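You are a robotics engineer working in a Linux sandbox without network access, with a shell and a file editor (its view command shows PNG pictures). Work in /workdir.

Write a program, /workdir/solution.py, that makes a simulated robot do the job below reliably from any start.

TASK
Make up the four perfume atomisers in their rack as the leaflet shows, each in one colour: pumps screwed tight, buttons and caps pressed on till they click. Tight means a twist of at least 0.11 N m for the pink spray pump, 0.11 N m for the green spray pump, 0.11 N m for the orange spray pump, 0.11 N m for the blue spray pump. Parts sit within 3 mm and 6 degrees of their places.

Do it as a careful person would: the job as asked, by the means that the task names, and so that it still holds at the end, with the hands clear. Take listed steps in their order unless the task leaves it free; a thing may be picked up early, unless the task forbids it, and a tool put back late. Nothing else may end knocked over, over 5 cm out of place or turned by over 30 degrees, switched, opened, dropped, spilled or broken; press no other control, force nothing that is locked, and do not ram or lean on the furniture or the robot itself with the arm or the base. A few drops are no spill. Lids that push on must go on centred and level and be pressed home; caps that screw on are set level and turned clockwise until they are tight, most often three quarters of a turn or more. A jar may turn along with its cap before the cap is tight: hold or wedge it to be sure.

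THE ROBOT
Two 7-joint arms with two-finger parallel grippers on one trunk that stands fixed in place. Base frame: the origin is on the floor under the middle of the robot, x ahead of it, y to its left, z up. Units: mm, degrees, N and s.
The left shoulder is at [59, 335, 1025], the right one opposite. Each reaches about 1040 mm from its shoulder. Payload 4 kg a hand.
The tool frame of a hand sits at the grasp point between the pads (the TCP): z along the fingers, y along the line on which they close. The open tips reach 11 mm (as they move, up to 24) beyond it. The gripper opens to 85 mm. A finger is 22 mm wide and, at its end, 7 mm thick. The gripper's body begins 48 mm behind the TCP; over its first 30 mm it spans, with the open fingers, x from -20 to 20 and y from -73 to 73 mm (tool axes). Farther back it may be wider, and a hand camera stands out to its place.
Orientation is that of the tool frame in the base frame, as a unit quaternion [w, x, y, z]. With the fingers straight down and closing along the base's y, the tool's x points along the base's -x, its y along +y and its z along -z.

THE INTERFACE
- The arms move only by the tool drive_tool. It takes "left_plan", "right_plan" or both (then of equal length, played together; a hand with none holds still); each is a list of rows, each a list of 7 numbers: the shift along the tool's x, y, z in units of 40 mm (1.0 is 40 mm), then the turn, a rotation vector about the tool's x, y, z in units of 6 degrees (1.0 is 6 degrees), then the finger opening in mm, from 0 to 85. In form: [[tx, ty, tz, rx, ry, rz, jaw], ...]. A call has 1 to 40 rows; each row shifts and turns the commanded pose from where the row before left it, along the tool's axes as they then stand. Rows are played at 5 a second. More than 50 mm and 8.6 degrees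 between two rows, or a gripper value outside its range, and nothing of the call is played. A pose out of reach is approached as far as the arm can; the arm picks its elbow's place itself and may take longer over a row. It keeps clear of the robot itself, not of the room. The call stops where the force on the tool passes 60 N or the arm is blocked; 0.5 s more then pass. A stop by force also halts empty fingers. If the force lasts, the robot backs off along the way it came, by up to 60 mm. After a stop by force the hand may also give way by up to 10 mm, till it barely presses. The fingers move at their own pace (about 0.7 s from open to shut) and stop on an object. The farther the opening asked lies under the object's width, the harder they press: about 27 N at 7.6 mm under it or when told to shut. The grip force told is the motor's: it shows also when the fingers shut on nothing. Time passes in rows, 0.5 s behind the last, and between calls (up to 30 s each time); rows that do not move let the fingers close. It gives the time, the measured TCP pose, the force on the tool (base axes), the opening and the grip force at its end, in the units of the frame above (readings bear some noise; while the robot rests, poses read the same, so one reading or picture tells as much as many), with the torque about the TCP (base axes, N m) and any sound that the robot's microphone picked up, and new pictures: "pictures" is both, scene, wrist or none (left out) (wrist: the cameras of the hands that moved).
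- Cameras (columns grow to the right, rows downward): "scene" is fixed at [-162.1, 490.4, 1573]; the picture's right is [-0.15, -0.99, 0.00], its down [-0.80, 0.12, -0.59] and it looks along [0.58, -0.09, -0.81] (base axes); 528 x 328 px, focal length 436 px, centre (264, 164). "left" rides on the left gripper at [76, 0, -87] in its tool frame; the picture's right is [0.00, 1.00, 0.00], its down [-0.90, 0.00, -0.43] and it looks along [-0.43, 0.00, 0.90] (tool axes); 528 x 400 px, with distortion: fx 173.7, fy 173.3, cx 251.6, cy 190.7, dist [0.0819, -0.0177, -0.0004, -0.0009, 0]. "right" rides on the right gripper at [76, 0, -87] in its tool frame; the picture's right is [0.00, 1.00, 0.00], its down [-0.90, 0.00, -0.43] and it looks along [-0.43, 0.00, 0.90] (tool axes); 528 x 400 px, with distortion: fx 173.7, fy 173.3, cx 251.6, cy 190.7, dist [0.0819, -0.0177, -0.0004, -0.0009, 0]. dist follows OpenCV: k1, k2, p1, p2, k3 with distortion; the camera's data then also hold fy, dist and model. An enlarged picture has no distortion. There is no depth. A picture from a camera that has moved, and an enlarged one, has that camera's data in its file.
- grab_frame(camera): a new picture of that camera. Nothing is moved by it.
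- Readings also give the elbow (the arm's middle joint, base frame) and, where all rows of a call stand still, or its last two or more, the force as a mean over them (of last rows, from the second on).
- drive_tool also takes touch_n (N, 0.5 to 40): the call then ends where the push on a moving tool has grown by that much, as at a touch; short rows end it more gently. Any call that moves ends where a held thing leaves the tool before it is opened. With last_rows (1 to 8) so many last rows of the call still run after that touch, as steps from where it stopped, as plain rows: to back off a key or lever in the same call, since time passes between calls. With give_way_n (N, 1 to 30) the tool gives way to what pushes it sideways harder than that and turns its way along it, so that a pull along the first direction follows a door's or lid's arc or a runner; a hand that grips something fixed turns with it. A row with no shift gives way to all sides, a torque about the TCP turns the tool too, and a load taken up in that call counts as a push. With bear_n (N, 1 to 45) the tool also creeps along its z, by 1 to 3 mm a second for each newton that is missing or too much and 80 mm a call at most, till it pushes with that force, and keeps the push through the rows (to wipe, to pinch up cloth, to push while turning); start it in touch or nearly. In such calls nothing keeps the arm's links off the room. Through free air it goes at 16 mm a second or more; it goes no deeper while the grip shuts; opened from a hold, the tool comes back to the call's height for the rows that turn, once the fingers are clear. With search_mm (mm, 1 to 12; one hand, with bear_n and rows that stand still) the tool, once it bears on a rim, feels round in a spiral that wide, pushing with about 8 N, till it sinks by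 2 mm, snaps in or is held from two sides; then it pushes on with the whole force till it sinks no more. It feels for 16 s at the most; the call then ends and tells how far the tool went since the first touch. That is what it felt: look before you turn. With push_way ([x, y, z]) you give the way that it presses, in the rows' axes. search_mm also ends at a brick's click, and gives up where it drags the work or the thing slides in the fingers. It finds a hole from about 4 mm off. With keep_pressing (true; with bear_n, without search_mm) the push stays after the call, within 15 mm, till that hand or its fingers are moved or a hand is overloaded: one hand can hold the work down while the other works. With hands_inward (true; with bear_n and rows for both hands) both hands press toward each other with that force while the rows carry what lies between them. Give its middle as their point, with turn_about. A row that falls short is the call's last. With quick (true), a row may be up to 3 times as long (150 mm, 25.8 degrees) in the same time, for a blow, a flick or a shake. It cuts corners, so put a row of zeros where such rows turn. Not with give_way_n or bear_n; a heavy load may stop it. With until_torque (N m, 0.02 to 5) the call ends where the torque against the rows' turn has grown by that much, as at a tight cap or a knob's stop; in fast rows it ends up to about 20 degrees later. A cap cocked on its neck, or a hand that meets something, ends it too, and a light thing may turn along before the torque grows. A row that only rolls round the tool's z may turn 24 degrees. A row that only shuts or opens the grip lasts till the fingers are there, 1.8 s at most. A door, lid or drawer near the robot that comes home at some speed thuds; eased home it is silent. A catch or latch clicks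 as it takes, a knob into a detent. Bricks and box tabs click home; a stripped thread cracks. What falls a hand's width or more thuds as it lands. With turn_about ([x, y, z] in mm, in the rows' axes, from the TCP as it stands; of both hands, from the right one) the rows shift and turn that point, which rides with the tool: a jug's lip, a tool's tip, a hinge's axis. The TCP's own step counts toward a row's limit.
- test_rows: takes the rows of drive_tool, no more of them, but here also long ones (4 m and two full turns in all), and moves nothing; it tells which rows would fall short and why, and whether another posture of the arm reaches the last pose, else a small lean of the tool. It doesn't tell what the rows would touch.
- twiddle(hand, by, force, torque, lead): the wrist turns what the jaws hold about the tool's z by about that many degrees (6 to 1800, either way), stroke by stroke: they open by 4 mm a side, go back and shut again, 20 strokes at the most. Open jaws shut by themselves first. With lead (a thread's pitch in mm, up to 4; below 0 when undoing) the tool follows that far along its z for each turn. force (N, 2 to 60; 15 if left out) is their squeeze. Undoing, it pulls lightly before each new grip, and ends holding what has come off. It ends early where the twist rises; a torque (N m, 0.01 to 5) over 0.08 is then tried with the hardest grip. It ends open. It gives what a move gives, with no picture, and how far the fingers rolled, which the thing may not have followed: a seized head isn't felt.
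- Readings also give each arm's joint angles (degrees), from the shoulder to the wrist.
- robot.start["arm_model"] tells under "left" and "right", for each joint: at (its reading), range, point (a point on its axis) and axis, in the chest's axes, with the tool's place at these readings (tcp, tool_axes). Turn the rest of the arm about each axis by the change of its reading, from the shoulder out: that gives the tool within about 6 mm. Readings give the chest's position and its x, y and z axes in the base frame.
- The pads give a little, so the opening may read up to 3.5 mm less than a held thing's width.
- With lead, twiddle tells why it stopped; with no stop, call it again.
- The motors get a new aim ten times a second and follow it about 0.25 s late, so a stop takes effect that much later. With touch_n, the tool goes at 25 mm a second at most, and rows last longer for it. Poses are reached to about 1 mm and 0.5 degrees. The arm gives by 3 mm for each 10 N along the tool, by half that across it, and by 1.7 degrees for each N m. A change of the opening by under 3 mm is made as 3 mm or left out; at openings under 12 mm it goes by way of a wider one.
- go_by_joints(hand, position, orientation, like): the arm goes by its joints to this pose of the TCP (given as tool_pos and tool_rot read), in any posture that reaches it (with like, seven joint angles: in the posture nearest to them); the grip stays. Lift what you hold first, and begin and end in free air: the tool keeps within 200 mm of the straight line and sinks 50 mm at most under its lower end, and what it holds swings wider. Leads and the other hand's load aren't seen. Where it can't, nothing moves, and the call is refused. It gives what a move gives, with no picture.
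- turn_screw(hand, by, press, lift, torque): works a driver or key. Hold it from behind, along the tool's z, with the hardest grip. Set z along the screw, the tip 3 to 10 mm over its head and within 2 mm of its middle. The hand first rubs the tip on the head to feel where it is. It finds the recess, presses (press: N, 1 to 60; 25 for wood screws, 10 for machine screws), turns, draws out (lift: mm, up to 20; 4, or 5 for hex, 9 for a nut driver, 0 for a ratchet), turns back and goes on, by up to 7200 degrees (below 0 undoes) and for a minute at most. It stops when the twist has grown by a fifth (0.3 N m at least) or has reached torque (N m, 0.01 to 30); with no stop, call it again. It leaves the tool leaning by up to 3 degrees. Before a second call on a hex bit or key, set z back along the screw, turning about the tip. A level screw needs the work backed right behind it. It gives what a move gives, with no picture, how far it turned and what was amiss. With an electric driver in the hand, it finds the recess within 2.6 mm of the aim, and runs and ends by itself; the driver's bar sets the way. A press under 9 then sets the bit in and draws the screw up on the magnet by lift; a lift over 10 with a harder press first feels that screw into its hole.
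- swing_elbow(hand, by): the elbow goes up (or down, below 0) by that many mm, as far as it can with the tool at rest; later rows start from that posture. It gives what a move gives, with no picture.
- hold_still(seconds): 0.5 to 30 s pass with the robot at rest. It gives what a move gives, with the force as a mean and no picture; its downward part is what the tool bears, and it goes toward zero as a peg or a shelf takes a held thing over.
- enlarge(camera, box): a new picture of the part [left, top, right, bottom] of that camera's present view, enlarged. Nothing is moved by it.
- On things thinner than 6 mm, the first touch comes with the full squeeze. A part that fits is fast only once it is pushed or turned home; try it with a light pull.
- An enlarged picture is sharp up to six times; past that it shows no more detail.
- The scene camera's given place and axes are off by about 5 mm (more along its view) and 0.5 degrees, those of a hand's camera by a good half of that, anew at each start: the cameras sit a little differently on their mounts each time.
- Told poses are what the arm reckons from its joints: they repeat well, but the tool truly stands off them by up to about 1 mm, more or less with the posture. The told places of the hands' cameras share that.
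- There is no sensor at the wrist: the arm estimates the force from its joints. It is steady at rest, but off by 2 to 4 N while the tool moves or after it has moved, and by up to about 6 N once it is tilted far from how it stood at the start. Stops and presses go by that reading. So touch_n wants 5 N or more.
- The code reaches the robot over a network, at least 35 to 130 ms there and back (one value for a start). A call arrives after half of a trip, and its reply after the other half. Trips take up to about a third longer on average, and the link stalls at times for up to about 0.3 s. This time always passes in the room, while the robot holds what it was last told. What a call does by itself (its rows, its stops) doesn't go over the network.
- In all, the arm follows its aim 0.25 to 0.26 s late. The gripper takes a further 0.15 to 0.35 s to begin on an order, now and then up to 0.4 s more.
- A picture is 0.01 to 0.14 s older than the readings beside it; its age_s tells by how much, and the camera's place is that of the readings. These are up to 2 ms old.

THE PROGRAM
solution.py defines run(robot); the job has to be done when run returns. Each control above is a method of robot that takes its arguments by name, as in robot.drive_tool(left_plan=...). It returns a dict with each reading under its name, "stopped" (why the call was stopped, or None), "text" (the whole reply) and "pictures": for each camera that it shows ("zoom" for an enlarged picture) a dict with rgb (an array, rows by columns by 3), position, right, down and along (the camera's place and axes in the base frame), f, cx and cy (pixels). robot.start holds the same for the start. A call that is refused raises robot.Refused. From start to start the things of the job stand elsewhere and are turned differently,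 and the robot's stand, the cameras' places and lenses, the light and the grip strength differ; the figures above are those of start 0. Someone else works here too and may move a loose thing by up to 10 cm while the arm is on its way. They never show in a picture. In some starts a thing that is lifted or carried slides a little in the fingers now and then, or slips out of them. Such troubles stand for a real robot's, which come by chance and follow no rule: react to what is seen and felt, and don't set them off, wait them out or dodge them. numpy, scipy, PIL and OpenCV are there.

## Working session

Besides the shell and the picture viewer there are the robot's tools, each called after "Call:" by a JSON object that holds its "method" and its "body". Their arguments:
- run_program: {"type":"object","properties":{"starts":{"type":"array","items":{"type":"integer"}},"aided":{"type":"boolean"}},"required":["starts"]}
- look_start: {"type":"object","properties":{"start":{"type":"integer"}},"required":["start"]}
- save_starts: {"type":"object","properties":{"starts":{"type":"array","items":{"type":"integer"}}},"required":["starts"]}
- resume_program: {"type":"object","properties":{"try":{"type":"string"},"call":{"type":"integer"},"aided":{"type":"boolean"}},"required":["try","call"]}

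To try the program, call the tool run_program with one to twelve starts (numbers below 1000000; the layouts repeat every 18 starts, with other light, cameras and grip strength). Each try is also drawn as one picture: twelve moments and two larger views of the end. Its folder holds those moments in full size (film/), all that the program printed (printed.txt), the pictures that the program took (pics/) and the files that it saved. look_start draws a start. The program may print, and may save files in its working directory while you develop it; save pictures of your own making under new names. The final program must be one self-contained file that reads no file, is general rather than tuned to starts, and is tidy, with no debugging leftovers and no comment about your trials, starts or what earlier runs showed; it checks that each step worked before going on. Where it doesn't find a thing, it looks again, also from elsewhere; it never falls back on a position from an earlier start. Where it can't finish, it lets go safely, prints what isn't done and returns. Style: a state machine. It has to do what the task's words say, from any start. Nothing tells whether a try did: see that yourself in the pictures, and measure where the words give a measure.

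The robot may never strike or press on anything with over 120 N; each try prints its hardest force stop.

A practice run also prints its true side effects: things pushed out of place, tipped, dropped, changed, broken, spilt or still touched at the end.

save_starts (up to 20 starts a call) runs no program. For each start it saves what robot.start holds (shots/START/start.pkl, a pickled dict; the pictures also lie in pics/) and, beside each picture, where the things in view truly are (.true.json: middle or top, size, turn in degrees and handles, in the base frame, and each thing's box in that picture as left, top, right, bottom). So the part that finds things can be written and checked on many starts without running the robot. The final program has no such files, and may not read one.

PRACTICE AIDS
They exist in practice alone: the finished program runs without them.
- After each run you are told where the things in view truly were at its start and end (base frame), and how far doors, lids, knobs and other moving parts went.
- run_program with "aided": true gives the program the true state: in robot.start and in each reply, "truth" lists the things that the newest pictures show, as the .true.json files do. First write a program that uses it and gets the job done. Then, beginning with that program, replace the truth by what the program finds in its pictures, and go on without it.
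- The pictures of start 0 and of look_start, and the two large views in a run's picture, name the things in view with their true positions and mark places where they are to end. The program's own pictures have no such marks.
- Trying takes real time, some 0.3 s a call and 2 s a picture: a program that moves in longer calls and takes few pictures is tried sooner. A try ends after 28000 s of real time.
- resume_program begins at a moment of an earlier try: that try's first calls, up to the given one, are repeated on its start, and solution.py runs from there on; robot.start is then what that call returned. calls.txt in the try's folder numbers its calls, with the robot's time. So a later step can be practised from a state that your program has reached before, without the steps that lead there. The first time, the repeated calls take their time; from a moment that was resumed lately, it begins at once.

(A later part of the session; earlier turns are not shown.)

```bash
cd /workdir; for d in runs/029_*; do echo $d; awk '{printf "%s | ", $0; if (NR%3==0) print ""}' $d/grips.txt | head -20; done
```

```text
runs/029_start115
20 -27.5 0.5 0.8 0.1 0.0 0.0 -0.0 0.2 0.2 0 0.1 | 10 -8.5 -1.5 -0.6 0.4 0.0 0.0 0.3 -0.1 -0.1 0 0.0 | 10 9.4 -1.0 -0.1 0.0 0.0 0.0 0.5 9.2 9.1 0 0.0 | 
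20 45.5 1.1 -1.1 -0.5 0.0 -0.1 -44.2 -17.9 -17.9 0 0.0 | 10 44.8 -1.2 1.2 -0.1 0.0 0.0 66.1 -18.0 -18.0 0 0.2 | 10 45.2 -0.3 -1.0 0.6 0.0 -0.1 56.2 -18.1 -18.1 0 0.1 | 
20 44.9 1.0 -1.1 0.7 0.0 0.0 -74.8 -18.1 -18.1 0 0.0 | 10 44.1 -0.5 1.2 -0.8 0.0 0.0 -44.8 -18.3 -17.8 0 0.1 | 10 45.1 -0.5 1.2 0.2 0.0 0.0 -61.6 -18.0 -18.0 0 0.0 | 
20 44.9 0.6 0.1 0.3 0.0 0.0 -48.3 -18.2 -18.2 0 0.0 | 10 45.4 0.4 -0.3 0.9 0.0 -0.0 -44.1 -18.2 -18.1 0 0.1 | 10 45.4 0.0 0.4 0.0 0.0 0.0 -66.0 -17.9 -17.9 0 0.0 | 
20 45.7 0.0 -1.1 -0.9 0.0 0.0 74.9 -18.0 -18.0 0 0.1 | 10 44.9 0.5 0.3 -0.9 0.0 0.0 42.3 -17.8 -17.8 0 0.1 | 10 44.5 0.1 -1.2 0.5 0.0 -0.1 54.0 -18.2 -18.2 0 0.0 | 
20 45.2 -0.4 -0.7 0.1 0.0 0.0 71.4 -18.1 -18.1 0 0.1 | 10 45.8 1.0 0.7 0.8 0.0 0.0 59.3 -18.0 -18.0 0 0.0 | 10 44.5 1.1 -0.6 -0.7 0.0 -0.1 50.3 -17.9 -17.9 0 0.1 | 
20 45.8 1.4 -0.5 0.2 0.0 -0.1 47.8 -18.2 -18.2 0 0.0 | 10 45.8 0.0 0.7 -1.0 0.0 -0.1 -41.7 -18.2 -18.2 0 0.0 | 10 45.5 1.2 -0.2 0.9 0.0 0.0 -58.1 -18.0 -17.7 0 0.0 | 
20 44.5 -0.5 -0.2 0.7 0.0 0.0 -41.6 -18.2 -18.2 0 0.2 | 10 44.6 1.7 -0.7 -0.6 -0.1 -0.1 59.1 -17.8 -17.8 0 0.1 | 10 45.2 1.1 0.9 -1.2 0.0 -0.0 -54.8 -17.9 -17.9 0 0.0 | 
20 45.8 0.4 1.5 0.1 -0.0 -0.1 -73.1 -18.1 -18.1 0 0.0 | 10 45.5 1.0 -0.8 -1.1 0.0 0.0 59.3 -17.9 -17.9 0 0.1 | 10 45.1 0.2 -0.1 -0.9 0.0 0.0 49.0 -17.8 -17.8 0 0.1 | 
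20 44.3 1.0 -1.0 0.3 0.0 -0.1 -71.3 -18.0 -18.0 0 0.1 | 10 44.7 -0.1 -0.2 -1.2 0.0 0.0 72.9 -17.9 -17.9 0 0.1 | 10 44.2 -1.2 0.7 -0.8 0.0 0.0 74.1 -17.9 -17.9 0 0.1 | 
20 45.8 1.3 -0.9 -0.5 0.0 -0.0 -45.5 -17.9 -17.9 0 0.1 | 10 46.0 0.5 0.6 -0.5 0.0 0.0 44.8 -18.2 -18.2 0 0.0 | 10 45.8 1.3 1.5 -0.1 0.0 0.0 -59.0 -18.0 -18.0 0 0.1 | 
20 44.4 2.2 0.7 0.9 0.0 0.0 60.3 -18.0 -18.0 0 0.1 | 10 44.8 -0.5 -0.6 -0.4 0.0 0.0 51.9 -18.0 -18.0 0 0.0 | 10 44.6 1.9 -0.9 -1.1 0.0 0.0 49.5 -17.8 -17.8 0 0.0 | 
20 45.1 0.8 0.2 -0.4 0.0 0.0 55.9 -17.9 -17.9 0 0.1 | 10 44.6 -0.3 -0.8 -0.7 0.0 0.0 63.9 -18.2 -18.2 0 0.1 | 10 44.1 -1.1 1.0 -0.4 0.0 0.0 55.4 -17.7 -17.7 0 0.0 | 
20 46.0 -0.5 -0.8 0.0 0.0 -0.1 -68.8 -17.9 -17.9 0 0.1 | 10 45.5 -0.0 0.3 -0.1 0.0 0.0 65.6 -18.0 -18.0 0 0.1 | 10 44.8 0.8 -0.1 0.2 0.0 0.0 -57.9 -18.0 -18.0 0 0.0 | 
20 45.2 1.3 0.7 -0.9 -0.0 0.0 73.5 -17.7 -17.7 0 0.0 | 10 45.6 -1.0 0.5 -0.5 0.0 0.0 74.7 -18.0 -18.0 0 0.1 | 10 45.5 0.3 -1.0 -1.1 0.0 0.0 60.7 -17.8 -17.8 0 0.1 | 
20 45.5 0.4 0.1 0.3 0.0 0.0 66.1 -17.7 -17.7 0 0.1 | 10 44.6 -0.8 -0.9 -0.1 0.0 -0.0 -68.4 -18.1 -18.1 0 0.2 | 10 44.7 -1.1 1.0 0.4 0.0 0.0 59.1 -17.5 -17.5 0 0.1 | 
20 45.3 0.4 0.7 0.1 0.0 0.0 -68.1 -17.9 -17.9 0 0.1 | 10 44.4 1.4 1.3 0.2 0.0 0.0 42.2 -17.7 -17.7 0 0.0 | 10 44.5 -1.0 -0.4 -0.2 -0.0 -0.0 -49.7 -18.0 -18.0 0 0.0 | 
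20 44.1 1.3 0.8 -0.8 0.0 0.0 -59.2 -17.9 -17.9 0 0.2 | 10 45.9 0.9 -0.3 0.0 0.0 0.0 -41.6 -18.2 -18.2 0 0.1 | 10 45.3 -1.4 -0.3 -0.0 0.0 0.0 59.7 -18.0 -18.0 0 0.0 | 
20 43.8 -0.1 -0.4 -0.5 0.4 0.4 -60.8 -17.9 -17.8 0 0.0 | 10 44.6 -0.2 -0.6 -1.1 0.0 -0.1 68.7 -17.9 -17.9 0 0.1 | 10 45.5 -0.5 -1.1 -1.0 0.0 0.0 73.8 -18.1 -18.1 0 0.0 | 
20 44.3 0.3 0.6 -0.3 0.5 0.5 51.3 -17.6 -17.5 0 0.0 | 10 45.1 -1.3 0.2 -1.1 0.0 0.0 63.9 -17.8 -17.7 0 0.0 | 10 44.3 -0.7 -0.1 0.6 0.0 0.0 46.7 -18.0 -18.0 0 0.1 | 
runs/029_start122
20 99.8 1.5 -1.2 0.4 0.0 0.0 -0.2 -0.7 -0.7 0 0.1 | 10 117.0 -0.3 -0.9 -0.0 0.0 0.0 -0.2 0.2 0.2 0 0.2 | 10 135.5 1.3 -0.4 0.1 0.0 0.0 -0.1 -0.1 -0.1 0 0.1 | 
20 153.6 0.4 -0.0 -0.8 0.5 0.5 0.1 0.3 0.3 0 0.1 | 10 170.5 0.2 0.5 0.1 0.1 -0.0 0.0 0.2 0.2 0 0.1 | 10 -171.0 0.5 0.0 0.8 0.0 -0.0 -0.2 -0.2 -0.2 0 0.1 | 
20 -153.8 -0.2 1.3 -1.3 1.0 1.0 0.4 0.9 1.0 0 0.0 | 10 -135.3 0.9 -1.2 -0.0 0.0 -0.0 -1.4 -1.0 -1.0 0 0.0 | 10 -116.2 2.0 -0.4 -0.6 0.0 -0.1 0.3 0.7 0.7 0 0.0 | 
20 -99.5 -0.5 1.4 -0.5 0.0 0.0 0.1 -0.0 -0.0 0 0.0 | 10 -81.6 -1.2 -0.9 0.2 0.0 0.0 0.5 0.2 -0.8 0 0.1 | 10 -62.9 0.1 1.4 -0.5 0.0 0.0 -0.1 0.2 0.2 0 0.1 | 
20 -45.3 0.6 0.1 -1.0 0.0 0.0 0.1 0.2 0.2 0 0.0 | 10 -26.2 1.1 -1.1 0.7 0.0 0.0 0.4 -0.2 0.4 0 0.1 | 10 -9.3 0.8 1.1 -0.4 0.0 0.0 -0.3 0.2 0.1 0 0.0 | 
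20 9.5 -0.7 0.0 0.4 0.0 0.0 0.1 -0.0 -0.0 0 0.0 | 10 26.7 -0.4 -0.2 0.2 0.9 0.9 1.2 1.2 1.2 0 0.1 | 10 46.0 -1.3 1.1 -1.1 -1.0 -1.0 -0.7 -1.2 -1.2 0 0.0 | 
20 63.3 1.5 1.0 0.3 -0.0 -0.1 -10.2 26.0 26.0 0 0.1 | 10 98.6 -1.0 0.3 -0.2 0.0 0.0 -74.8 -18.2 -18.2 0 0.0 | 10 99.5 0.3 1.2 -0.9 0.1 0.1 -44.2 -17.8 -17.8 0 0.0 | 
20 100.0 -0.2 -0.3 0.7 0.0 0.0 58.3 -18.0 -18.0 0 0.0 | 10 98.9 0.1 -0.6 0.9 0.0 0.0 -43.7 -17.9 -17.8 0 0.0 | 10 99.0 -0.6 -1.4 -0.1 0.0 0.0 61.9 -18.2 -18.2 0 0.0 | 
20 100.1 -0.2 0.2 0.7 -0.1 -0.1 60.9 -18.3 -18.3 0 0.1 | 10 98.7 1.1 1.2 -1.0 0.0 0.0 -53.1 -18.1 -18.1 0 0.0 | 10 99.6 0.4 0.9 0.2 0.0 0.0 -57.7 -17.7 -17.7 0 0.0 | 
20 98.1 0.8 0.7 0.2 0.0 -0.1 -45.0 -18.1 -18.1 0 0.0 | 10 100.0 1.3 -0.7 0.8 -0.0 -0.0 -64.4 -18.1 -18.1 0 0.0 | 10 98.0 -1.5 0.2 0.2 0.0 0.1 43.7 -17.8 -17.8 0 0.0 | 
20 98.5 -0.1 -1.0 0.6 0.0 -0.2 -53.7 -18.1 -18.1 0 0.0 | 10 98.5 0.7 -0.6 0.1 0.0 -0.0 -66.9 -18.0 -18.0 0 0.1 | 10 99.0 -0.9 1.0 0.5 0.0 0.0 -51.1 -18.2 -18.2 0 0.0 | 
20 99.0 0.9 0.6 0.3 0.0 -0.1 66.3 -17.8 -17.8 0 0.0 | 10 99.8 0.2 0.5 -1.3 0.0 0.0 58.8 -18.0 -18.0 0 0.0 | 10 98.9 0.0 -0.9 0.6 0.0 0.0 42.9 -17.9 -17.9 0 0.1 | 
20 98.3 0.2 -1.1 -1.1 0.0 0.0 -40.3 -18.2 -18.2 0 0.0 | 10 98.9 -0.4 -1.4 -0.2 0.0 -0.0 -58.5 -17.9 -17.9 0 0.1 | 10 99.8 0.2 -1.2 -0.4 -0.0 -0.0 63.0 -18.0 -18.0 0 0.0 | 
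20 98.0 -1.4 -0.9 -0.5 0.0 0.0 53.9 -17.6 -17.6 0 0.1 | 10 98.2 0.0 -0.6 -0.5 0.0 0.0 -67.8 -17.8 -17.8 0 0.1 | 10 98.9 1.2 1.3 -1.0 0.0 0.0 62.4 -18.0 -18.0 0 0.0 | 
20 99.0 -0.7 0.5 0.9 0.0 0.0 -73.9 -18.2 -18.2 0 0.0 | 10 98.9 0.6 -0.1 -0.3 0.0 0.0 74.0 -17.8 -17.8 0 0.0 | 10 99.7 1.0 1.0 0.7 0.0 0.0 48.3 -17.9 -17.9 0 0.0 | 
20 98.8 -0.8 0.1 -0.0 0.0 0.0 70.2 -18.2 -18.2 0 0.0 | 10 99.2 -0.8 0.5 -0.1 -0.1 -0.1 50.6 -18.1 -18.1 0 0.0 | 10 99.4 -1.4 1.0 -1.2 0.0 0.0 57.0 -18.3 -18.3 0 0.1 | 
20 100.1 0.1 -1.5 -1.2 -0.1 -0.1 60.3 -18.0 -18.0 0 0.1 | 10 99.1 0.7 0.4 0.1 0.0 0.0 -73.5 -17.7 -17.7 0 0.1 | 10 98.6 -0.0 0.6 0.1 -0.0 0.0 -64.3 -18.0 -17.9 0 0.0 | 
20 98.8 -1.8 0.6 0.1 0.0 0.0 70.1 -18.3 -18.3 0 0.0 | 10 98.1 -1.0 0.1 0.8 0.0 0.0 -64.1 -17.6 -17.6 0 0.1 | 10 99.4 0.6 0.2 0.6 0.0 -0.1 -64.3 -17.9 -18.0 0 0.1 | 
20 98.7 -1.1 -0.4 0.7 -0.0 -0.0 57.6 -17.8 -17.8 0 0.1 | 10 98.0 -0.8 0.4 -0.8 0.0 0.0 63.7 -18.0 -17.9 0 0.1 | 10 97.9 0.3 0.3 0.7 0.0 0.0 -68.6 -17.9 -17.9 0 0.0 | 
20 98.9 -0.0 -0.5 -0.0 0.0 0.0 -65.6 -18.2 -18.2 0 0.0 | 10 99.3 -1.1 1.5 -0.5 0.0 -0.0 -56.5 -18.1 -18.1 0 0.0 | 10 98.4 1.2 1.3 -0.3 -0.0 -0.0 50.0 -18.1 -18.2 0 0.0 | 
runs/029_start123
20 -80.0 -0.5 1.1 0.5 -0.1 -0.1 -0.3 -0.1 -0.1 0 0.0 | 10 -63.2 -1.1 1.3 -0.0 -0.0 -0.0 -0.4 0.0 0.0 0 0.0 | 10 -44.0 1.7 -0.3 -0.4 0.0 0.0 -0.2 0.0 0.0 0 0.1 | 
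20 -26.0 -0.4 -1.1 0.7 0.0 0.0 0.2 -0.0 -0.0 0 0.0 | 10 -8.1 -0.3 -0.9 0.1 0.0 0.0 -0.3 0.3 0.0 0 0.1 | 10 8.8 -0.6 0.6 -0.4 -0.0 0.0 0.2 -0.0 0.0 0 0.1 | 
20 27.2 0.3 -0.2 0.7 0.0 0.0 -0.2 -0.3 -0.3 0 0.0 | 10 45.2 -0.2 0.2 -0.1 -0.0 -0.0 -0.1 0.0 -1.0 0 0.1 | 10 62.0 0.3 1.2 -0.3 1.0 0.9 0.3 0.3 1.2 0 0.1 | 
20 80.8 0.4 -1.0 -0.7 -1.0 -1.1 -0.4 -1.0 -1.0 0 0.0 | 10 100.1 -0.5 1.4 -0.6 0.0 1.0 0.0 0.9 0.9 0 0.1 | 10 116.3 0.9 -0.1 -1.0 -0.5 -0.5 -0.8 0.1 0.1 0 0.0 | 
20 135.3 -0.4 0.1 0.6 0.0 0.0 2.5 2.1 2.0 0 0.0 | 10 152.5 -1.4 1.3 -1.3 0.0 0.0 0.4 -0.1 0.4 0 0.1 | 10 171.0 1.4 0.1 0.2 0.0 -0.1 -0.4 0.1 0.1 0 0.0 | 
20 -172.0 -1.4 0.8 -1.2 0.0 0.0 0.2 0.1 0.1 0 0.0 | 10 -152.0 1.2 1.2 -0.6 0.0 0.0 0.4 0.0 0.0 0 0.0 | 10 -134.9 0.2 -0.0 1.0 0.0 0.0 -0.3 0.1 0.2 0 0.1 | 
20 -117.5 -0.4 -1.2 -0.9 0.1 0.1 -0.5 0.2 -0.8 0 0.0 | 10 -98.4 1.7 -0.6 0.9 -1.0 -1.0 -1.0 -1.0 -1.0 0 0.0 | 10 -80.6 0.2 -0.5 -0.0 0.0 0.0 0.7 0.8 0.8 0 0.0 | 
20 -63.1 1.6 -0.2 0.5 -1.1 -1.1 -0.4 -0.7 -0.3 0 0.0 | 10 -45.2 -0.6 -1.2 -0.5 -0.0 0.0 -0.3 -0.1 -0.2 0 0.0 | 10 -26.6 -0.0 0.3 0.0 -0.1 -0.1 -0.5 -0.9 -0.9 0 0.0 | 
20 -9.0 -1.0 -1.1 0.9 1.0 1.0 1.6 0.9 0.9 0 0.1 | 10 8.6 0.4 0.8 0.3 0.0 0.0 0.4 -0.5 0.0 0 0.1 | 10 26.1 0.4 0.1 0.3 0.0 0.0 0.1 -0.2 -0.2 0 0.1 | 
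20 44.8 0.8 0.3 0.7 -0.0 -0.0 0.7 0.0 1.0 0 0.0 | 10 64.1 -0.6 1.1 -0.7 -0.0 0.0 -0.5 -0.3 -0.3 0 0.1 | 10 81.1 -1.0 -0.3 -0.8 -0.0 -0.0 0.1 0.1 0.2 0 0.1 | 
20 99.3 0.1 -0.7 -0.9 0.0 0.0 -0.3 0.2 -1.0 0 0.1 | 10 116.9 0.6 -0.8 -1.2 -1.0 -1.0 -1.2 -1.0 -1.0 0 0.1 | 10 135.4 0.4 0.6 -0.5 1.0 1.0 0.2 0.8 0.8 0 0.1 | 
20 153.5 0.2 -0.7 0.5 0.0 0.0 -0.2 0.2 0.2 0 0.0 | 10 171.8 -1.4 1.1 -1.3 -0.1 0.0 0.1 -0.1 -0.1 0 0.0 | 10 -170.5 -0.5 0.5 -0.1 -1.0 -1.0 -5.3 -6.1 -6.1 0 0.1 | 
20 -153.1 1.1 0.2 -0.3 0.0 -0.0 0.7 0.3 0.3 0 0.1 | 10 -136.1 0.9 -0.9 -0.9 0.1 0.0 0.2 0.0 0.0 0 0.1 | 10 -117.5 1.7 1.0 -0.1 1.0 1.0 0.7 0.8 0.8 0 0.0 | 
20 -99.2 0.8 0.1 -0.4 -0.0 0.0 -2.6 -4.3 -4.3 0 0.0 | 10 -80.9 0.4 0.1 0.4 0.0 -0.0 0.2 -0.1 -0.1 0 0.1 | 10 -62.7 0.3 -0.0 -1.1 -1.0 -1.0 -0.8 -1.0 -1.0 0 0.1 | 
20 -63.2 1.6 -0.1 -0.8 -0.0 -0.0 -0.4 -2.0 -1.9 0 0.2 | 10 -44.2 -1.1 1.3 -0.1 0.0 0.0 -0.1 0.9 0.9 0 0.0 | 10 -26.5 1.0 0.1 -0.3 -1.0 -1.0 -0.4 -1.1 -0.6 0 0.1 | 
20 -9.3 -0.3 1.2 -0.4 0.0 -0.1 -0.1 0.3 0.3 0 0.0 | 10 9.6 0.8 1.3 0.3 0.0 0.0 0.0 -0.6 -0.6 0 0.1 | 10 27.5 0.9 -1.4 -1.2 0.1 0.0 0.6 0.2 0.2 0 0.0 | 
20 45.5 -0.8 0.8 -1.0 0.1 -0.0 -0.4 -0.7 -0.6 0 0.1 | 10 62.5 -0.3 -1.2 -1.0 0.9 1.0 0.6 0.9 0.9 0 0.1 | 10 81.0 -0.3 -1.5 1.0 -1.0 -1.1 -0.5 -0.7 -0.7 0 0.0 | 
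20 99.3 0.2 1.3 -1.3 0.1 -0.0 0.1 0.1 0.2 0 0.1 | 10 116.5 -0.6 1.3 0.9 0.0 0.0 -0.1 -1.9 -1.9 0 0.1 | 10 135.7 0.6 -0.6 -0.6 0.0 0.0 0.4 -0.2 -0.2 0 0.1 | 
20 153.8 -0.3 -0.1 -0.4 0.0 -0.1 0.5 0.6 0.0 0 0.0 | 10 170.4 0.7 1.4 0.1 1.0 1.0 0.9 0.2 0.2 0 0.1 | 10 -171.3 0.2 -0.6 0.1 0.0 0.0 -2.8 -3.0 -3.0 0 0.1 | 
20 -151.9 1.2 -1.4 0.3 1.0 1.0 1.1 0.8 0.8 0 0.0 | 10 -135.8 0.0 1.2 0.2 0.0 -0.1 -0.5 -0.8 -0.8 0 0.0 | 10 -118.0 1.4 0.2 0.5 1.0 1.0 0.5 1.1 1.2 0 0.0 | 
runs/029_start45
20 -98.7 -1.1 -0.9 -1.0 -1.0 -0.9 -0.2 -1.0 -1.0 0 0.1 | 10 -80.5 -1.3 -0.4 -0.0 0.0 0.0 0.6 0.9 0.9 0 0.0 | 10 -62.6 -1.0 1.2 -0.6 -1.0 -1.0 -0.4 -1.1 -1.1 0 0.0 | 
20 -44.3 -0.8 -1.0 -0.6 0.1 0.1 1.0 0.2 0.2 0 0.1 | 10 -27.2 -1.3 -1.3 -0.1 0.0 0.0 0.1 0.1 0.1 0 0.0 | 10 -8.9 -0.8 1.2 0.5 0.0 0.0 0.1 0.5 0.0 0 0.1 | 
20 9.1 -2.0 -1.0 0.8 -0.1 -0.1 0.5 0.1 0.2 0 0.0 | 10 26.9 -1.3 0.1 -0.5 0.0 0.0 0.7 0.2 0.2 0 0.1 | 10 44.3 -1.2 1.0 0.8 -0.0 -0.0 0.4 -0.2 -0.2 0 0.1 | 
20 63.0 -1.5 -0.6 -1.0 0.4 0.3 0.2 0.1 0.1 0 0.2 | 10 81.9 -1.3 1.4 -1.0 -1.0 -1.0 -1.2 -1.3 -0.8 0 0.0 | 10 98.5 -0.4 0.7 1.0 0.0 0.0 -0.6 -0.7 -0.1 0 0.1 | 
20 116.7 -1.6 0.3 0.6 0.0 0.0 0.1 0.4 -0.6 0 0.1 | 10 134.4 -1.6 0.4 0.9 1.0 1.0 0.8 1.1 1.1 0 0.0 | 10 152.4 0.0 0.3 0.9 0.0 0.0 -0.0 0.0 0.0 0 0.0 | 
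20 171.1 -1.0 -1.3 0.1 0.0 0.0 0.7 0.2 0.2 0 0.1 | 10 -171.2 0.4 -0.7 -1.2 0.0 0.0 0.4 -4.2 -4.2 0 0.1 | 10 -153.0 -1.5 0.6 0.5 0.0 0.0 0.0 0.0 0.0 0 0.1 | 
20 -135.3 -0.7 1.3 -1.0 -0.0 0.0 0.1 0.2 0.2 0 0.0 | 10 -117.0 1.1 -1.2 0.3 -0.0 -0.0 -0.2 -0.7 -0.3 0 0.0 | 10 -100.1 1.4 -1.0 0.0 -0.1 -0.1 0.2 0.3 0.3 0 0.0 | 
20 -79.9 0.9 -0.7 -0.2 -0.0 -0.0 0.0 0.0 0.0 0 0.0 | 10 -63.6 1.0 0.3 -0.1 0.0 0.0 -0.4 -0.0 -0.0 0 0.1 | 10 -44.4 -0.3 -1.5 0.3 0.0 -0.1 0.1 0.1 0.1 0 0.0 | 
20 -26.0 0.5 -1.2 -0.8 0.0 0.0 -0.1 -0.1 -0.1 0 0.0 | 10 -9.3 -0.6 0.6 -0.9 0.0 0.0 -0.1 0.1 0.1 0 0.1 | 10 9.6 0.3 -0.4 0.4 -0.0 0.0 -0.3 -0.8 -0.8 0 0.1 | 
20 26.1 -0.3 1.1 -0.7 0.9 0.9 0.5 1.2 1.2 0 0.1 | 10 45.9 -0.7 -1.0 -0.8 -1.2 -1.2 -0.9 -0.8 -0.9 0 0.0 | 10 64.0 0.4 -0.7 0.3 0.0 0.0 0.3 -0.1 -0.1 0 0.2 | 
20 80.6 0.4 -0.9 0.8 0.0 0.0 -0.1 0.3 0.3 0 0.0 | 10 98.3 -1.4 1.2 0.2 1.1 1.0 0.6 0.4 0.3 0 0.0 | 10 116.9 0.7 -0.0 -0.6 0.0 0.0 0.7 -0.1 -0.1 0 0.0 | 
20 135.2 0.3 -1.4 0.4 1.0 1.0 0.5 0.1 0.1 0 0.0 | 10 153.7 0.4 1.4 -0.3 0.0 0.0 0.0 0.7 0.2 0 0.2 | 10 171.8 0.0 0.2 -0.7 0.0 -0.1 0.9 1.0 1.0 0 0.1 | 
20 -171.0 -1.6 -0.6 0.2 -1.0 -1.0 -2.6 -2.7 -2.7 0 0.1 | 10 -153.5 -0.1 0.6 -1.2 0.1 0.0 0.0 0.2 0.2 0 0.1 | 10 -136.0 -1.4 0.5 -0.6 0.0 -0.0 -0.4 -0.7 -0.7 0 0.0 | 
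20 -116.3 1.0 0.0 -0.9 -0.0 -0.0 0.9 -13.2 -13.2 0 0.0 | 10 -171.6 0.1 1.2 0.7 0.0 -0.1 -61.4 -14.3 -14.3 0 0.1 | 10 -171.9 0.8 0.2 0.4 0.0 -0.1 -40.8 -17.8 -17.8 0 0.0 | 
20 -171.1 -0.1 -1.0 -0.4 0.0 0.0 -54.2 -17.9 -17.9 0 0.0 | 10 -170.9 0.5 0.4 -0.5 0.0 -0.0 -51.5 -18.1 -18.1 0 0.0 | 10 -171.7 -0.8 -1.1 -0.3 0.0 0.0 -61.9 -18.1 -18.1 0 0.1 | 
20 -170.9 -0.1 1.2 -0.9 0.0 0.0 73.7 -17.9 -17.9 0 0.0 | 10 -170.9 -0.1 1.5 0.7 0.1 0.0 -41.7 -17.8 -17.8 0 0.0 | 10 -171.2 0.2 0.0 -0.6 0.0 0.0 41.8 -18.1 -18.1 0 0.0 | 
20 -171.7 0.1 -0.9 0.2 0.0 -0.2 -49.4 -17.9 -18.0 0 0.1 | 10 -171.9 -0.7 -0.3 -0.4 0.0 -0.0 46.4 -17.9 -17.9 0 0.0 | 10 -170.7 1.1 -0.2 0.9 0.0 -0.1 -66.7 -18.1 -18.1 0 0.1 | 
20 -170.9 0.6 -0.9 1.0 0.0 -0.1 -47.9 -18.0 -18.0 0 0.1 | 10 -171.4 -1.3 1.1 -0.4 0.0 -0.0 71.0 -18.1 -18.1 0 0.1 | 10 -170.8 1.7 -0.5 -0.8 0.0 -0.1 -71.8 -18.0 -18.0 0 0.0 | 
20 -171.0 1.1 -0.4 -0.3 0.0 -0.1 -54.0 -18.1 -18.1 0 0.1 | 10 -169.9 -0.3 0.1 -0.0 0.0 0.0 -58.8 -18.1 -18.1 0 0.1 | 10 -170.9 0.7 1.4 0.3 0.0 0.0 -42.9 -18.2 -18.2 0 0.0 | 
20 -171.5 -1.3 -0.2 0.3 0.0 -0.1 58.8 -18.1 -18.1 0 0.0 | 10 -171.4 1.3 0.0 -0.5 0.0 0.0 -65.3 -18.0 -18.0 0 0.1 | 10 -171.5 0.7 0.9 0.7 0.0 -0.0 42.2 -18.2 -18.2 0 0.0 | 
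```

```bash
cd /workdir; bash dev/build.sh; cmp solution.py runs/028_start112/solution.py && echo same; cat src/70_job.py
```

```text
same
# ---------------------------------------------------------------- the job

MOST_SETBACKS = 8
MOST_LOOKS = 16
SURVEYS = (((-330, 0, 330), -130), ((430, 150, -150, -430), -30), ((-480, -240, 0, 240, 480), -190))    # x and y
THREAD_PITCH = 2.0
THREAD_TURN = 1100.0    # after this angle a pump has run down its thread
TIGHT_TORQUE = 0.25     # well over the 0.11 N m asked for, and over the noise of the reading
MISSING, ASKEW, HIGH = "it isn't in its place", "it doesn't face the front", "it isn't screwed down"


class State(Enum):
    FIND_RACK = auto()
    CALIBRATE = auto()
    MEASURE_RACK = auto()
    SURVEY = auto()
    CHOOSE = auto()
    SEEK = auto()
    FACE = auto()
    PICK = auto()
    SET_DOWN = auto()
    INSERT = auto()
    SCREW = auto()
    PRESS = auto()
    CHECK = auto()
    RECOVER = auto()
    FINISH = auto()


FASTENINGS = {VIAL: State.CHECK, PUMP: State.SCREW, BUTTON: State.PRESS, CAP: State.PRESS}


@dataclass(eq=False)
class Step:
    """One part that has to go into the rack."""

    kind: Kind
    colour: str
    setbacks: int = 0
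    looks: int = 0
    trouble: str = "it was not begun"
    turned: float = 0.0           # how far a pump has been screwed
    fastened: bool = False        # whether it has resisted the turn, or clicked
    top_way: np.ndarray = None    # where the top of a part points that was laid down


class Job:
    """The state machine: each state has a method of its name, which returns the next state."""

    def __init__(self, robot):
        readings = dict(robot.start)
        self.robot = robot
        self.arms = [Arm(robot, side, readings) for side in ("left", "right")]
        self.bench = Bench(np.eye(4))
        self.pilot = Pilot(self.arms, self.bench)
        self.planner = Planner(self.pilot, self.bench)
        self.steps = [Step(kind, colour) for kind in KINDS for colour in COLOURS]
        self.step = self.steps[0]
        self.flaws = {}
        self.rack_guesses = []
        self.surveys = 0
        self.part = None        # the part of the present step, once it is found
        self.transfer = None    # its trip, while a hand holds it

    def run(self):
        state = State.FIND_RACK
        while state is not None:
            try:
                state = getattr(self, state.name.lower())()
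            except TROUBLES as setback:
                print(f"{self.step.colour} {self.step.kind.name}, {state.name}: {setback}")
                self.step.setbacks += 1
                self.step.trouble = str(setback)
                state = State.RECOVER

    def choose(self):
        """Take up the next step in the leaflet's order; one that gives trouble waits for the others of its kind."""
        lost = {step.colour for step in self.steps if step.setbacks >= MOST_SETBACKS or step.looks >= MOST_LOOKS}
        steps = [step for step in self.steps if step.colour not in lost]
        if not steps:
            return State.FINISH
        self.step = min(steps, key=lambda step: (KINDS.index(step.kind), step.setbacks // 3))
        if not self.bench.colours:
            return State.FIND_RACK
        self.part = next((part for part in self.bench.atomiser(self.step.colour) if part.kind is self.step.kind), None)
        return State.SEEK if self.part is None else State.CHECK

    # ------------------------------------------------------------ getting to know the bench

    def look(self, points, offset):
        """Bring a camera to an offset, in the board's axes, from some points; returns its arm."""
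        arm = self.pilot.look_from(points, self.bench.pose[:3, :3] @ offset)
        if arm is None:
            raise Setback("no camera gets to see it")
        return arm

    def guess_rack(self):
        """Poses at which the board may lie: where the cameras seem to show it, then all round the hands."""
        views = [View(self.robot.start["pictures"]["scene"])]
        views += [arm.view_of(arm.pose[:3, 3], math.inf) for arm in self.arms]
        guesses = sorted((guess for view in views for guess in guess_racks(view)), key=lambda guess: -guess[0])
        ahead = heading(np.add(self.robot.start["left_tool_pos"], self.robot.start["right_tool_pos"]))
        return [pose for _, pose in guesses[:1]] + [turn("z", ahead + angle - 90) @ shift(0, 680, USUAL_BOARD_HEIGHT)
                                                    for angle in (0, 25, -25, 50, -50)]

    def find_rack(self):
        """Look from high up at the next place where the rack may be."""
        self.rack_guesses = self.rack_guesses or self.guess_rack()
        self.bench.pose = self.rack_guesses.pop(0)
        middle = apply(self.bench.pose, [0, RACK.y, RACK.top])
        view = self.look([middle], [0, -100, 330]).view_of(middle, 240.0)
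        score, pose = max(guess_racks(view), key=lambda guess: guess[0], default=(0.0, None))
        if score < 5.2:
            raise Setback("the rack was not found")
        self.bench.pose = pose
        return State.CALIBRATE

    def calibrate(self):
        """Find how each camera sits on its hand, from two clear pictures of the finger tips."""
        for arm in sorted(self.arms, key=lambda arm: arm not in self.pilot.out):
            for pose in self.pilot.over_plain_board(arm):
                if len(arm.camera_errors) < 2:
                    self.pilot.travel(arm, pose)
                    error = camera_offset(arm.view_of(apply(arm.pose, [0, 0, -5]), 48.0))
                    arm.camera_errors += [] if error is None else [arm.camera_error + error]
        return State.MEASURE_RACK

    def measure_rack(self):
        """Take the rack's place, height and colours from close by."""
        bench = self.bench
        middle = apply(bench.pose, [0, RACK.y, RACK.top])
        dots = apply(bench.pose, [[dot.x, dot.y - 8.0, dot.top] for dot in DOTS])
        view = self.look(dots, [0, 0, 215]).view_of(middle, 105.0)
        pose = slide_onto_edges(view, DOTS + RIMS, bench.pose, 9.0)
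        pose, support = fit(view, DOTS + RIMS, pose, shift(*middle), [5, 5, 10, 0, 0, 2], (3.0, 2.0, 1.2, 0.8, 0.8))
        colours = dot_colours(view, pose)
        if support < 0.5 or colours is None:
            raise Setback("the rack doesn't show clearly")
        bench.pose, bench.colours = pose, colours
        self.steps = [Step(kind, colour) for kind in KINDS for colour in colours]
        return State.SURVEY

    def survey(self):
        """Look over the whole board, from other places each time."""
        places, eye_y = SURVEYS[self.surveys % len(SURVEYS)]
        self.surveys += 1
        for x in places:
            point = apply(self.bench.pose, [x, -20, 0])
            arm = self.pilot.look_from([point], self.bench.pose[:3, :3] @ [0, eye_y + 20, 370])
            if arm is not None:
                take_in(arm.view_of(point, 225.0), self.bench)
        return State.CHOOSE

    # ------------------------------------------------------------ finding a part

    def seek(self):
        """Look closely at where the part was last seen, or at a doubtful thing of its colour."""
        step, bench = self.step, self.bench
        step.looks += 1
        step.trouble = "it was not found"
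        doubtful = [part for part in bench.loose
                    if part.colour == step.colour and part.detail < 3.0 and part.score < 0.75]
        guess = bench.find(step.colour, step.kind) or min(doubtful, key=lambda part: part.score, default=None)
        if guess is None:
            return State.SURVEY
        try:
            arm = self.look([guess.middle], 175.0 * UP)
        finally:
            bench.forget(guess)
        take_in(arm.view_of(guess.middle, 125.0), bench)
        near = [part for part in bench.loose if part.colour == step.colour and apart(part.middle, guess.middle) < 35.0]
        likeliest = max(near, key=lambda part: (part.kind is step.kind, part.score), default=guess)
        view = arm.view_of(likeliest.middle, 42.0)
        for part in near:
            if view.sees(view.project(np.vstack(part.clouds))).all():
                bench.forget(part)
        take_in(view, bench)
        self.part = bench.find(step.colour, step.kind)
        found = self.part is not None and self.part.detail > 3.0 and apart(self.part.middle, guess.middle) < 45.0
        return State.FACE if found else State.CHOOSE

    def face(self):
        """Find out which end of a lying part is its top, or where a standing part has its label or nozzle."""
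        part, step = self.part, self.step
        if part.stance == LYING and len(part.kind.coloured) == 1:
            if step.top_way is not None:
                backward = part.pose[:3, 2] @ step.top_way < 0
            else:
                backward = part.kind is BUTTON and points_backward(self.pilot.out[0].view_of(part.middle, 20.0), part)
            part.pose = reversed_pose(part) if backward else part.pose
        elif part.stance == UPRIGHT and part.kind.mark:
            front = self.find_front(part)
            part.faced = front is not None
            part.pose = part.pose @ turn("z", front or 0.0)
        return State.PICK

    def find_front(self, part):
        """Look at a standing part from its sides; returns the turn from its pose to its true front, or None."""
        turns = list(range(0, 360, 90 if part.kind is VIAL else 4))
        unseen, others = set(turns), self.bench.obstacles([part])
        found, least_slant = None, 180.0
        mark = apply(part.pose, [0, 0, part.kind.mark[0]])
        offsets = [130.0 * toward(heading(-part.pose[:3, 1]) + angle) + 155.0 * UP for angle in range(0, 360, 15)]
        for _ in range(12):
            eye = (self.pilot.out[0].pose @ CAMERA)[:3, 3]
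            wanted = sorted(unseen) if found is None else [found - 30, found, found + 30]
            worth = [len(open_sides(part, mark + offset, wanted, others)) / len(wanted) for offset in offsets]
            best = max(range(len(offsets)), key=lambda i: worth[i] - apart(mark + offsets[i], eye) / 3000)
            offset = offsets.pop(best)
            if not worth[best]:
                break
            if self.pilot.vantage(self.pilot.out[0], [mark], offset) is None:
                continue
            view = self.pilot.look_from([mark], offset).view_of(part.middle, 0.7 * part.kind.height)
            seen = found_again(view, part, others)
            shown = open_sides(seen, view.eye, turns, others)
            unseen -= set(shown)
            angle = find_mark(view, seen, shown)
            slant = 180.0 if angle is None else abs(wrap(heading(-part.pose[:3, 1]) + angle - heading(offset)))
            if slant < least_slant:
                found, least_slant = angle, slant
                if part.kind is VIAL or slant < 40.0:
                    break
            elif found is not None or len(unseen) <= 1:
                break
        if part.kind is BUTTON:
            return found if least_slant < 55.0 else None
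        return unseen.pop() if found is None and len(unseen) == 1 else found

    # ------------------------------------------------------------ carrying

    def pick(self):
        """Take the part, after a last look at it from just above."""
        part, bench = self.part, self.bench
        transfer = self.planner.plan(part, 5.0 + 2.0 * self.step.setbacks)
        arm = transfer.arm
        arm.jaw = transfer.opening
        self.pilot.travel(arm, transfer.hover, then=self.planner.carries(transfer))
        view = arm.view_of(part.middle, 0.6 * part.kind.height + 10.0)
        part.pose = found_again(view, part, bench.obstacles([part])).pose

        arm.line(transfer.hover)
        if arm.lower(transfer.pick, 4.0, 9.0) > 4.5:
            raise Setback("the fingers met something")
        arm.grip(0.0)
        if not arm.holds(transfer.width):
            raise Setback(f"the fingers closed to {arm.gap:.0f} mm")

        bench.forget(part)
        self.transfer = transfer
        along, _, deep = (inverse(arm.pose) @ transfer.pick)[:3, 3]    # across, the pads have centred it
        transfer.held = shift(along, 0.0, deep) @ transfer.held
        arm.line(lifted(arm.aim, 45.0 if part.kind is PUMP and part.stance == UPRIGHT else 20.0), 8.0)
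        return State.INSERT if transfer.final else State.SET_DOWN

    def feel_hold(self):
        if not self.transfer.arm.holds(self.transfer.width):
            raise Setback("it is no longer in the fingers")

    def see_hold(self):
        """Look where the part sits in the fingers; returns whether it has slid."""
        transfer, kind = self.transfer, self.part.kind
        middle = apply(transfer.arm.pose @ transfer.held, [0, 0, kind.height / 2])
        transfer.held, slid = seen_in_hand(transfer.arm.view_of(middle, 0.6 * kind.height + 12.0), kind, transfer.held)
        return slid

    def check_hold(self):
        """Make sure that the part is still held as it was taken."""
        self.feel_hold()
        if self.see_hold():
            raise Setback("it has slid in the fingers")

    def let_go(self):
        """Open the fingers and lift them off the part."""
        arm, opening = self.transfer.arm, self.transfer.opening
        self.transfer = None
        arm.grip(opening)
        arm.line(lifted(arm.aim, 35.0), 12.0)

    def set_down(self):
        """Put the part on the board, from where it can be taken in a handier way."""
        transfer, part = self.transfer, self.part
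        arm = transfer.arm
        self.pilot.travel(arm, lifted(transfer.put, 36.0), transfer.load, [[transfer.put]])
        self.feel_hold()
        self.see_hold()
        arm.line(lifted(transfer.put, 8.0), 10.0)
        if arm.lower(lifted(transfer.put, -1.0), 1.5, 6.0) > 6.0:
            raise Setback("something is in its way")
        part.pose, part.faced = transfer.goal, False
        self.step.top_way = part.pose[:3, 2] if part.stance == LYING else None
        self.bench.loose.append(part)
        self.let_go()
        return State.CHOOSE

    def sight_pocket(self, arm, blockers=()):
        """The level shift from where the present step's atomiser, or its empty pocket, is known to where it shows."""
        bench, colour = self.bench, self.step.colour
        pocket, parts = bench.pocket(colour), bench.atomiser(colour)
        if parts:
            view = arm.view_of(apply(pocket, [0, 0, VIAL.height]), 32.0)
            move, support = locate_stack(view, parts, [*blockers, (RACK, bench.pose)])
        else:
            index = bench.colours.index(colour)
            view = arm.view_of(apply(pocket, [0, -10, VIAL.meets]), 42.0)
            move, support = locate(view, [RIMS[index], DOTS[index]], bench.pose, blockers)
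        if support < 0.3:
            raise Setback("its place in the rack doesn't look as it should")
        return shift(*(move @ pocket - pocket)[:3, 3])

    def insert(self):
        """Look at the part and at its place in the rack, and feed it in; a miss gets a second try."""
        transfer, kind = self.transfer, self.part.kind
        arm, seat = transfer.arm, transfer.goal
        arm.sounds = ""
        for search in (3.0, 5.0):
            outlook = stood_back(transfer.put, kind.overhead)
            self.pilot.travel(arm, outlook, transfer.load, [between(outlook, transfer.put)])
            self.check_hold()
            transfer.goal = self.sight_pocket(arm, [(solid, arm.pose @ transfer.held) for solid in kind.solids]) @ seat
            if self.feed(search):
                self.note_fitted()
                if kind in (VIAL, PUMP):
                    self.let_go()
                return FASTENINGS[kind]
        raise Setback("it doesn't go in")

    def feed(self, search):
        """Bring the held part down onto its place, feeling for the way in if it sticks; returns whether it went in."""
        transfer, kind = self.transfer, self.part.kind
        arm, put = transfer.arm, transfer.put
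        arm.move(between(arm.aim, lifted(put, kind.overhead), 15.0)
                 + between(lifted(put, kind.overhead), lifted(put, kind.meets + 6.0), 6.0))
        if kind.fits < kind.meets and arm.lower(lifted(put, kind.fits + 6.0), 4.0, 6.0) > 3.0:
            return False
        for height in (4.5, 3.0):
            miss = (arm.pose @ transfer.held - transfer.goal)[:2, 3]
            arm.play([at_height(shift(*-miss) @ arm.aim, put[2, 3] + kind.fits + height)])
        rest = at_height(arm.aim, put[2, 3] + kind.rests)
        above = arm.lower(lifted(rest, -1.0), 2.0, 6.0) - 1.0
        halfway = (kind.fits - kind.rests) / 2
        self.feel_hold()
        if above > halfway and not arm.clicked:
            arm.press(7.0, search_mm=search)
            above = arm.pose[2, 3] - rest[2, 3]
            if kind is VIAL:    # the search can tip it in the fingers
                self.check_hold()
        return above <= halfway or arm.clicked

    def note_fitted(self):
        self.bench.fitted.append(self.part)
        self.step.turned, self.step.fastened = 0.0, self.part.kind is VIAL
        self.part.pose = self.expected_pose()

    def expected_pose(self):
        """The pose of the present step's part in the rack, by how far it has been fastened."""
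        step = self.step
        proud = 0.0 if step.fastened else max(step.kind.rests - THREAD_PITCH * step.turned / 360, 0.0)
        return self.bench.pocket(step.colour) @ shift(z=step.kind.seat + proud)

    # ------------------------------------------------------------ fastening

    def screw(self):
        """Run the pump down its thread in a light grip, then turn it in a firm one until it has resisted twice."""
        step = self.step
        arm, middle, stroke = self.planner.wrench(step.colour)
        axis = self.bench.pocket(step.colour)[:3, 3]
        sweep = [turned_about(axis, angle, middle) for angle in np.linspace(stroke / 2, -stroke / 2, 9)]
        arm.jaw = 35.0
        self.pilot.travel(arm, stood_back(middle, 55.0), then=[sweep[4::-1] + sweep + sweep[::-1]])
        error = self.sight_pocket(arm)
        axis, first = apply(error, axis), error @ lifted(sweep[0], 1.0)
        arm.line(lifted(first, 40.0))
        if arm.lower(first, 4.0, 9.0) > 4.5:
            raise Setback("the fingers met something")

        resisted = 0
        for _ in range(math.ceil(2 * THREAD_TURN / stroke)):
            firm = step.turned > THREAD_TURN
            arm.grip(0.0 if firm else 2 * PUMP.radius - 5.0)
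            if not arm.holds(2 * PUMP.radius):
                raise Setback(f"the fingers closed to {arm.gap:.0f} mm")
            stopped = arm.play([lifted(turned_about(axis, -angle, first), -THREAD_PITCH * angle / 360)
                                for angle in np.linspace(0, stroke, 25 if firm else 13)[1:]],
                               **{"until_torque": TIGHT_TORQUE} if firm else {})
            turned = wrap(hand_angles(first)[0] - hand_angles(arm.pose)[0])
            step.turned += turned
            resisted += firm and bool(stopped) and turned < stroke / 2
            arm.grip(35.0)
            if resisted == 2:
                step.fastened = True
                arm.line(lifted(arm.aim, 40.0), 12.0)
                return State.CHECK
            way_back = np.linspace(turned, 0, 2 + int(abs(turned) / 8.3))
            arm.move([turned_about(axis, -angle, first) for angle in way_back])
        raise Setback("it turns without getting tight")

    def press(self):
        """Press a button or cap on till it clicks: in the grip if it is still held, else with the finger tips."""
        if self.transfer is not None:
            self.step.fastened = self.transfer.arm.press_till_click()
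            self.let_go()
            return State.CHECK
        arm, middle, _ = self.planner.wrench(self.step.colour)
        top = apply(self.part.pose, [0, 0, self.part.kind.height])
        push = hand_pose(top, *hand_angles(middle)) @ shift(z=-tip_reach(0.0))
        arm.jaw, arm.sounds = 0.0, ""
        self.pilot.travel(arm, stood_back(push, 50.0))
        push = self.sight_pocket(arm) @ push
        arm.line(lifted(push, 20.0))
        home = abs(arm.lower(lifted(push, -5.0), 2.0, 6.0) - 5.0) < 3.0    # then it may have clicked unheard
        self.step.fastened = arm.press_till_click() or home
        if not self.step.fastened:
            raise Setback("it doesn't click")
        arm.line(lifted(arm.aim, 30.0), 12.0)
        return State.CHECK

    def fault_seen(self, offset):
        """What a look from an offset shows to be wrong with the part in the rack, or None."""
        part, bench = self.part, self.bench
        view = self.look([part.middle], offset).view_of(part.middle, 40.0)
        rack, below = [(RACK, bench.pose)], [other for other in bench.atomiser(part.colour) if other is not part]
        move, support = locate_stack(view, below + [part], rack)
        seen = replace(part, pose=move @ part.pose)
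        rivals = {MISSING: below}
        if part.kind is PUMP and self.step.fastened:
            rivals[HIGH] = below + [replace(part, pose=lifted(part.pose, PUMP.rests))]
        supports = {fault: locate_stack(view, parts, rack)[1] if parts else 0.0 for fault, parts in rivals.items()}
        if support < max(supports.values()) - 0.07:
            return max(supports, key=supports.get)
        if support < 0.3 or colour_share(view, seen) < 0.3:
            return MISSING
        if part.kind is BUTTON:
            settle(view, seen)
        angle = find_mark(view, seen, [0] if part.kind is VIAL else range(-20, 21, 4)) if part.kind.mark else 0.0
        return ASKEW if angle is None or abs(angle) > 6.0 else None

    def check(self):
        """Look at the atomiser from the front; a fault counts only if it shows from a second side too."""
        part, bench, step = self.part, self.bench, self.step
        part.pose = self.expected_pose()
        fault = self.fault_seen([0, -120, 160]) and self.fault_seen([50, -110, 160])
        if fault == ASKEW and part.kind is BUTTON:    # on the stem it can't be turned any more
            self.flaws[str(part)] = fault
        elif fault == HIGH:
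            step.turned, step.fastened = 0.0, False
            raise Setback(fault)
        elif fault:
            bench.fitted.remove(part)
            bench.loose.append(part)
            raise Setback(fault)
        if not step.fastened:
            return FASTENINGS[part.kind]
        self.steps.remove(step)
        return State.CHOOSE

    # ------------------------------------------------------------ ending

    def recover(self):
        """Put down what is held, and get the hands into free air."""
        for arm, action in itertools.product(self.pilot.out, (self.carry_back, self.put_down, self.rise)):
            try:
                arm.rest()
                arm.aim = arm.pose
                action(arm)
            except TROUBLES as setback:
                print(setback)
        self.transfer = None
        return State.CHOOSE

    def is_carried(self):
        return self.transfer is not None and self.part not in self.bench.fitted

    def carry_back(self, arm):
        if self.is_carried() and arm.is_loaded:
            self.see_hold()
            self.pilot.travel(arm, lifted(self.transfer.pick, 48.0), self.transfer.load, [[self.transfer.pick]])

    def put_down(self, arm):
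        """Lower a held part till it touches, and note where it is to be looked for."""
        if not self.is_carried():
            return
        transfer, part, bench = self.transfer, self.part, self.bench
        if arm.is_loaded:
            level = transfer.pick[2, 3] - 5.0
            if arm.lower(at_height(arm.aim, level), 3.0, 6.0) > 8.5 and part.kind is PUMP and part.stance == UPRIGHT:
                arm.press(7.0, search_mm=5.0)    # its tube has missed the hole in the stand
                arm.lower(at_height(arm.aim, level), 3.0, 6.0)
        pose = arm.pose @ transfer.held
        if transfer.final and apart(pose[:3, 3], transfer.goal[:3, 3]) < 8.0:
            self.note_fitted()
        else:
            part.pose, part.faced = set_on(part.kind, pose, bench.under(pose[:3, 3])), False
            bench.loose.append(part)

    @staticmethod
    def rise(arm):
        arm.grip(min(max(arm.gap + 10.0, arm.jaw), OPEN))
        arm.line(lifted(arm.aim, 40.0), 12.0)

    def finish(self):
        for arm in list(self.pilot.out):
            try:
                self.pilot.park(arm)
            except TROUBLES as setback:
                print(setback)
        self.flaws.update({f"{step.colour} {step.kind.name}": step.trouble for step in self.steps})
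        for name, trouble in self.flaws.items():
            print(f"Not done: the {name}; {trouble}.")
        if not self.flaws:
            print("All four atomisers are made up.")


def run(robot):
    Job(robot).run()
```

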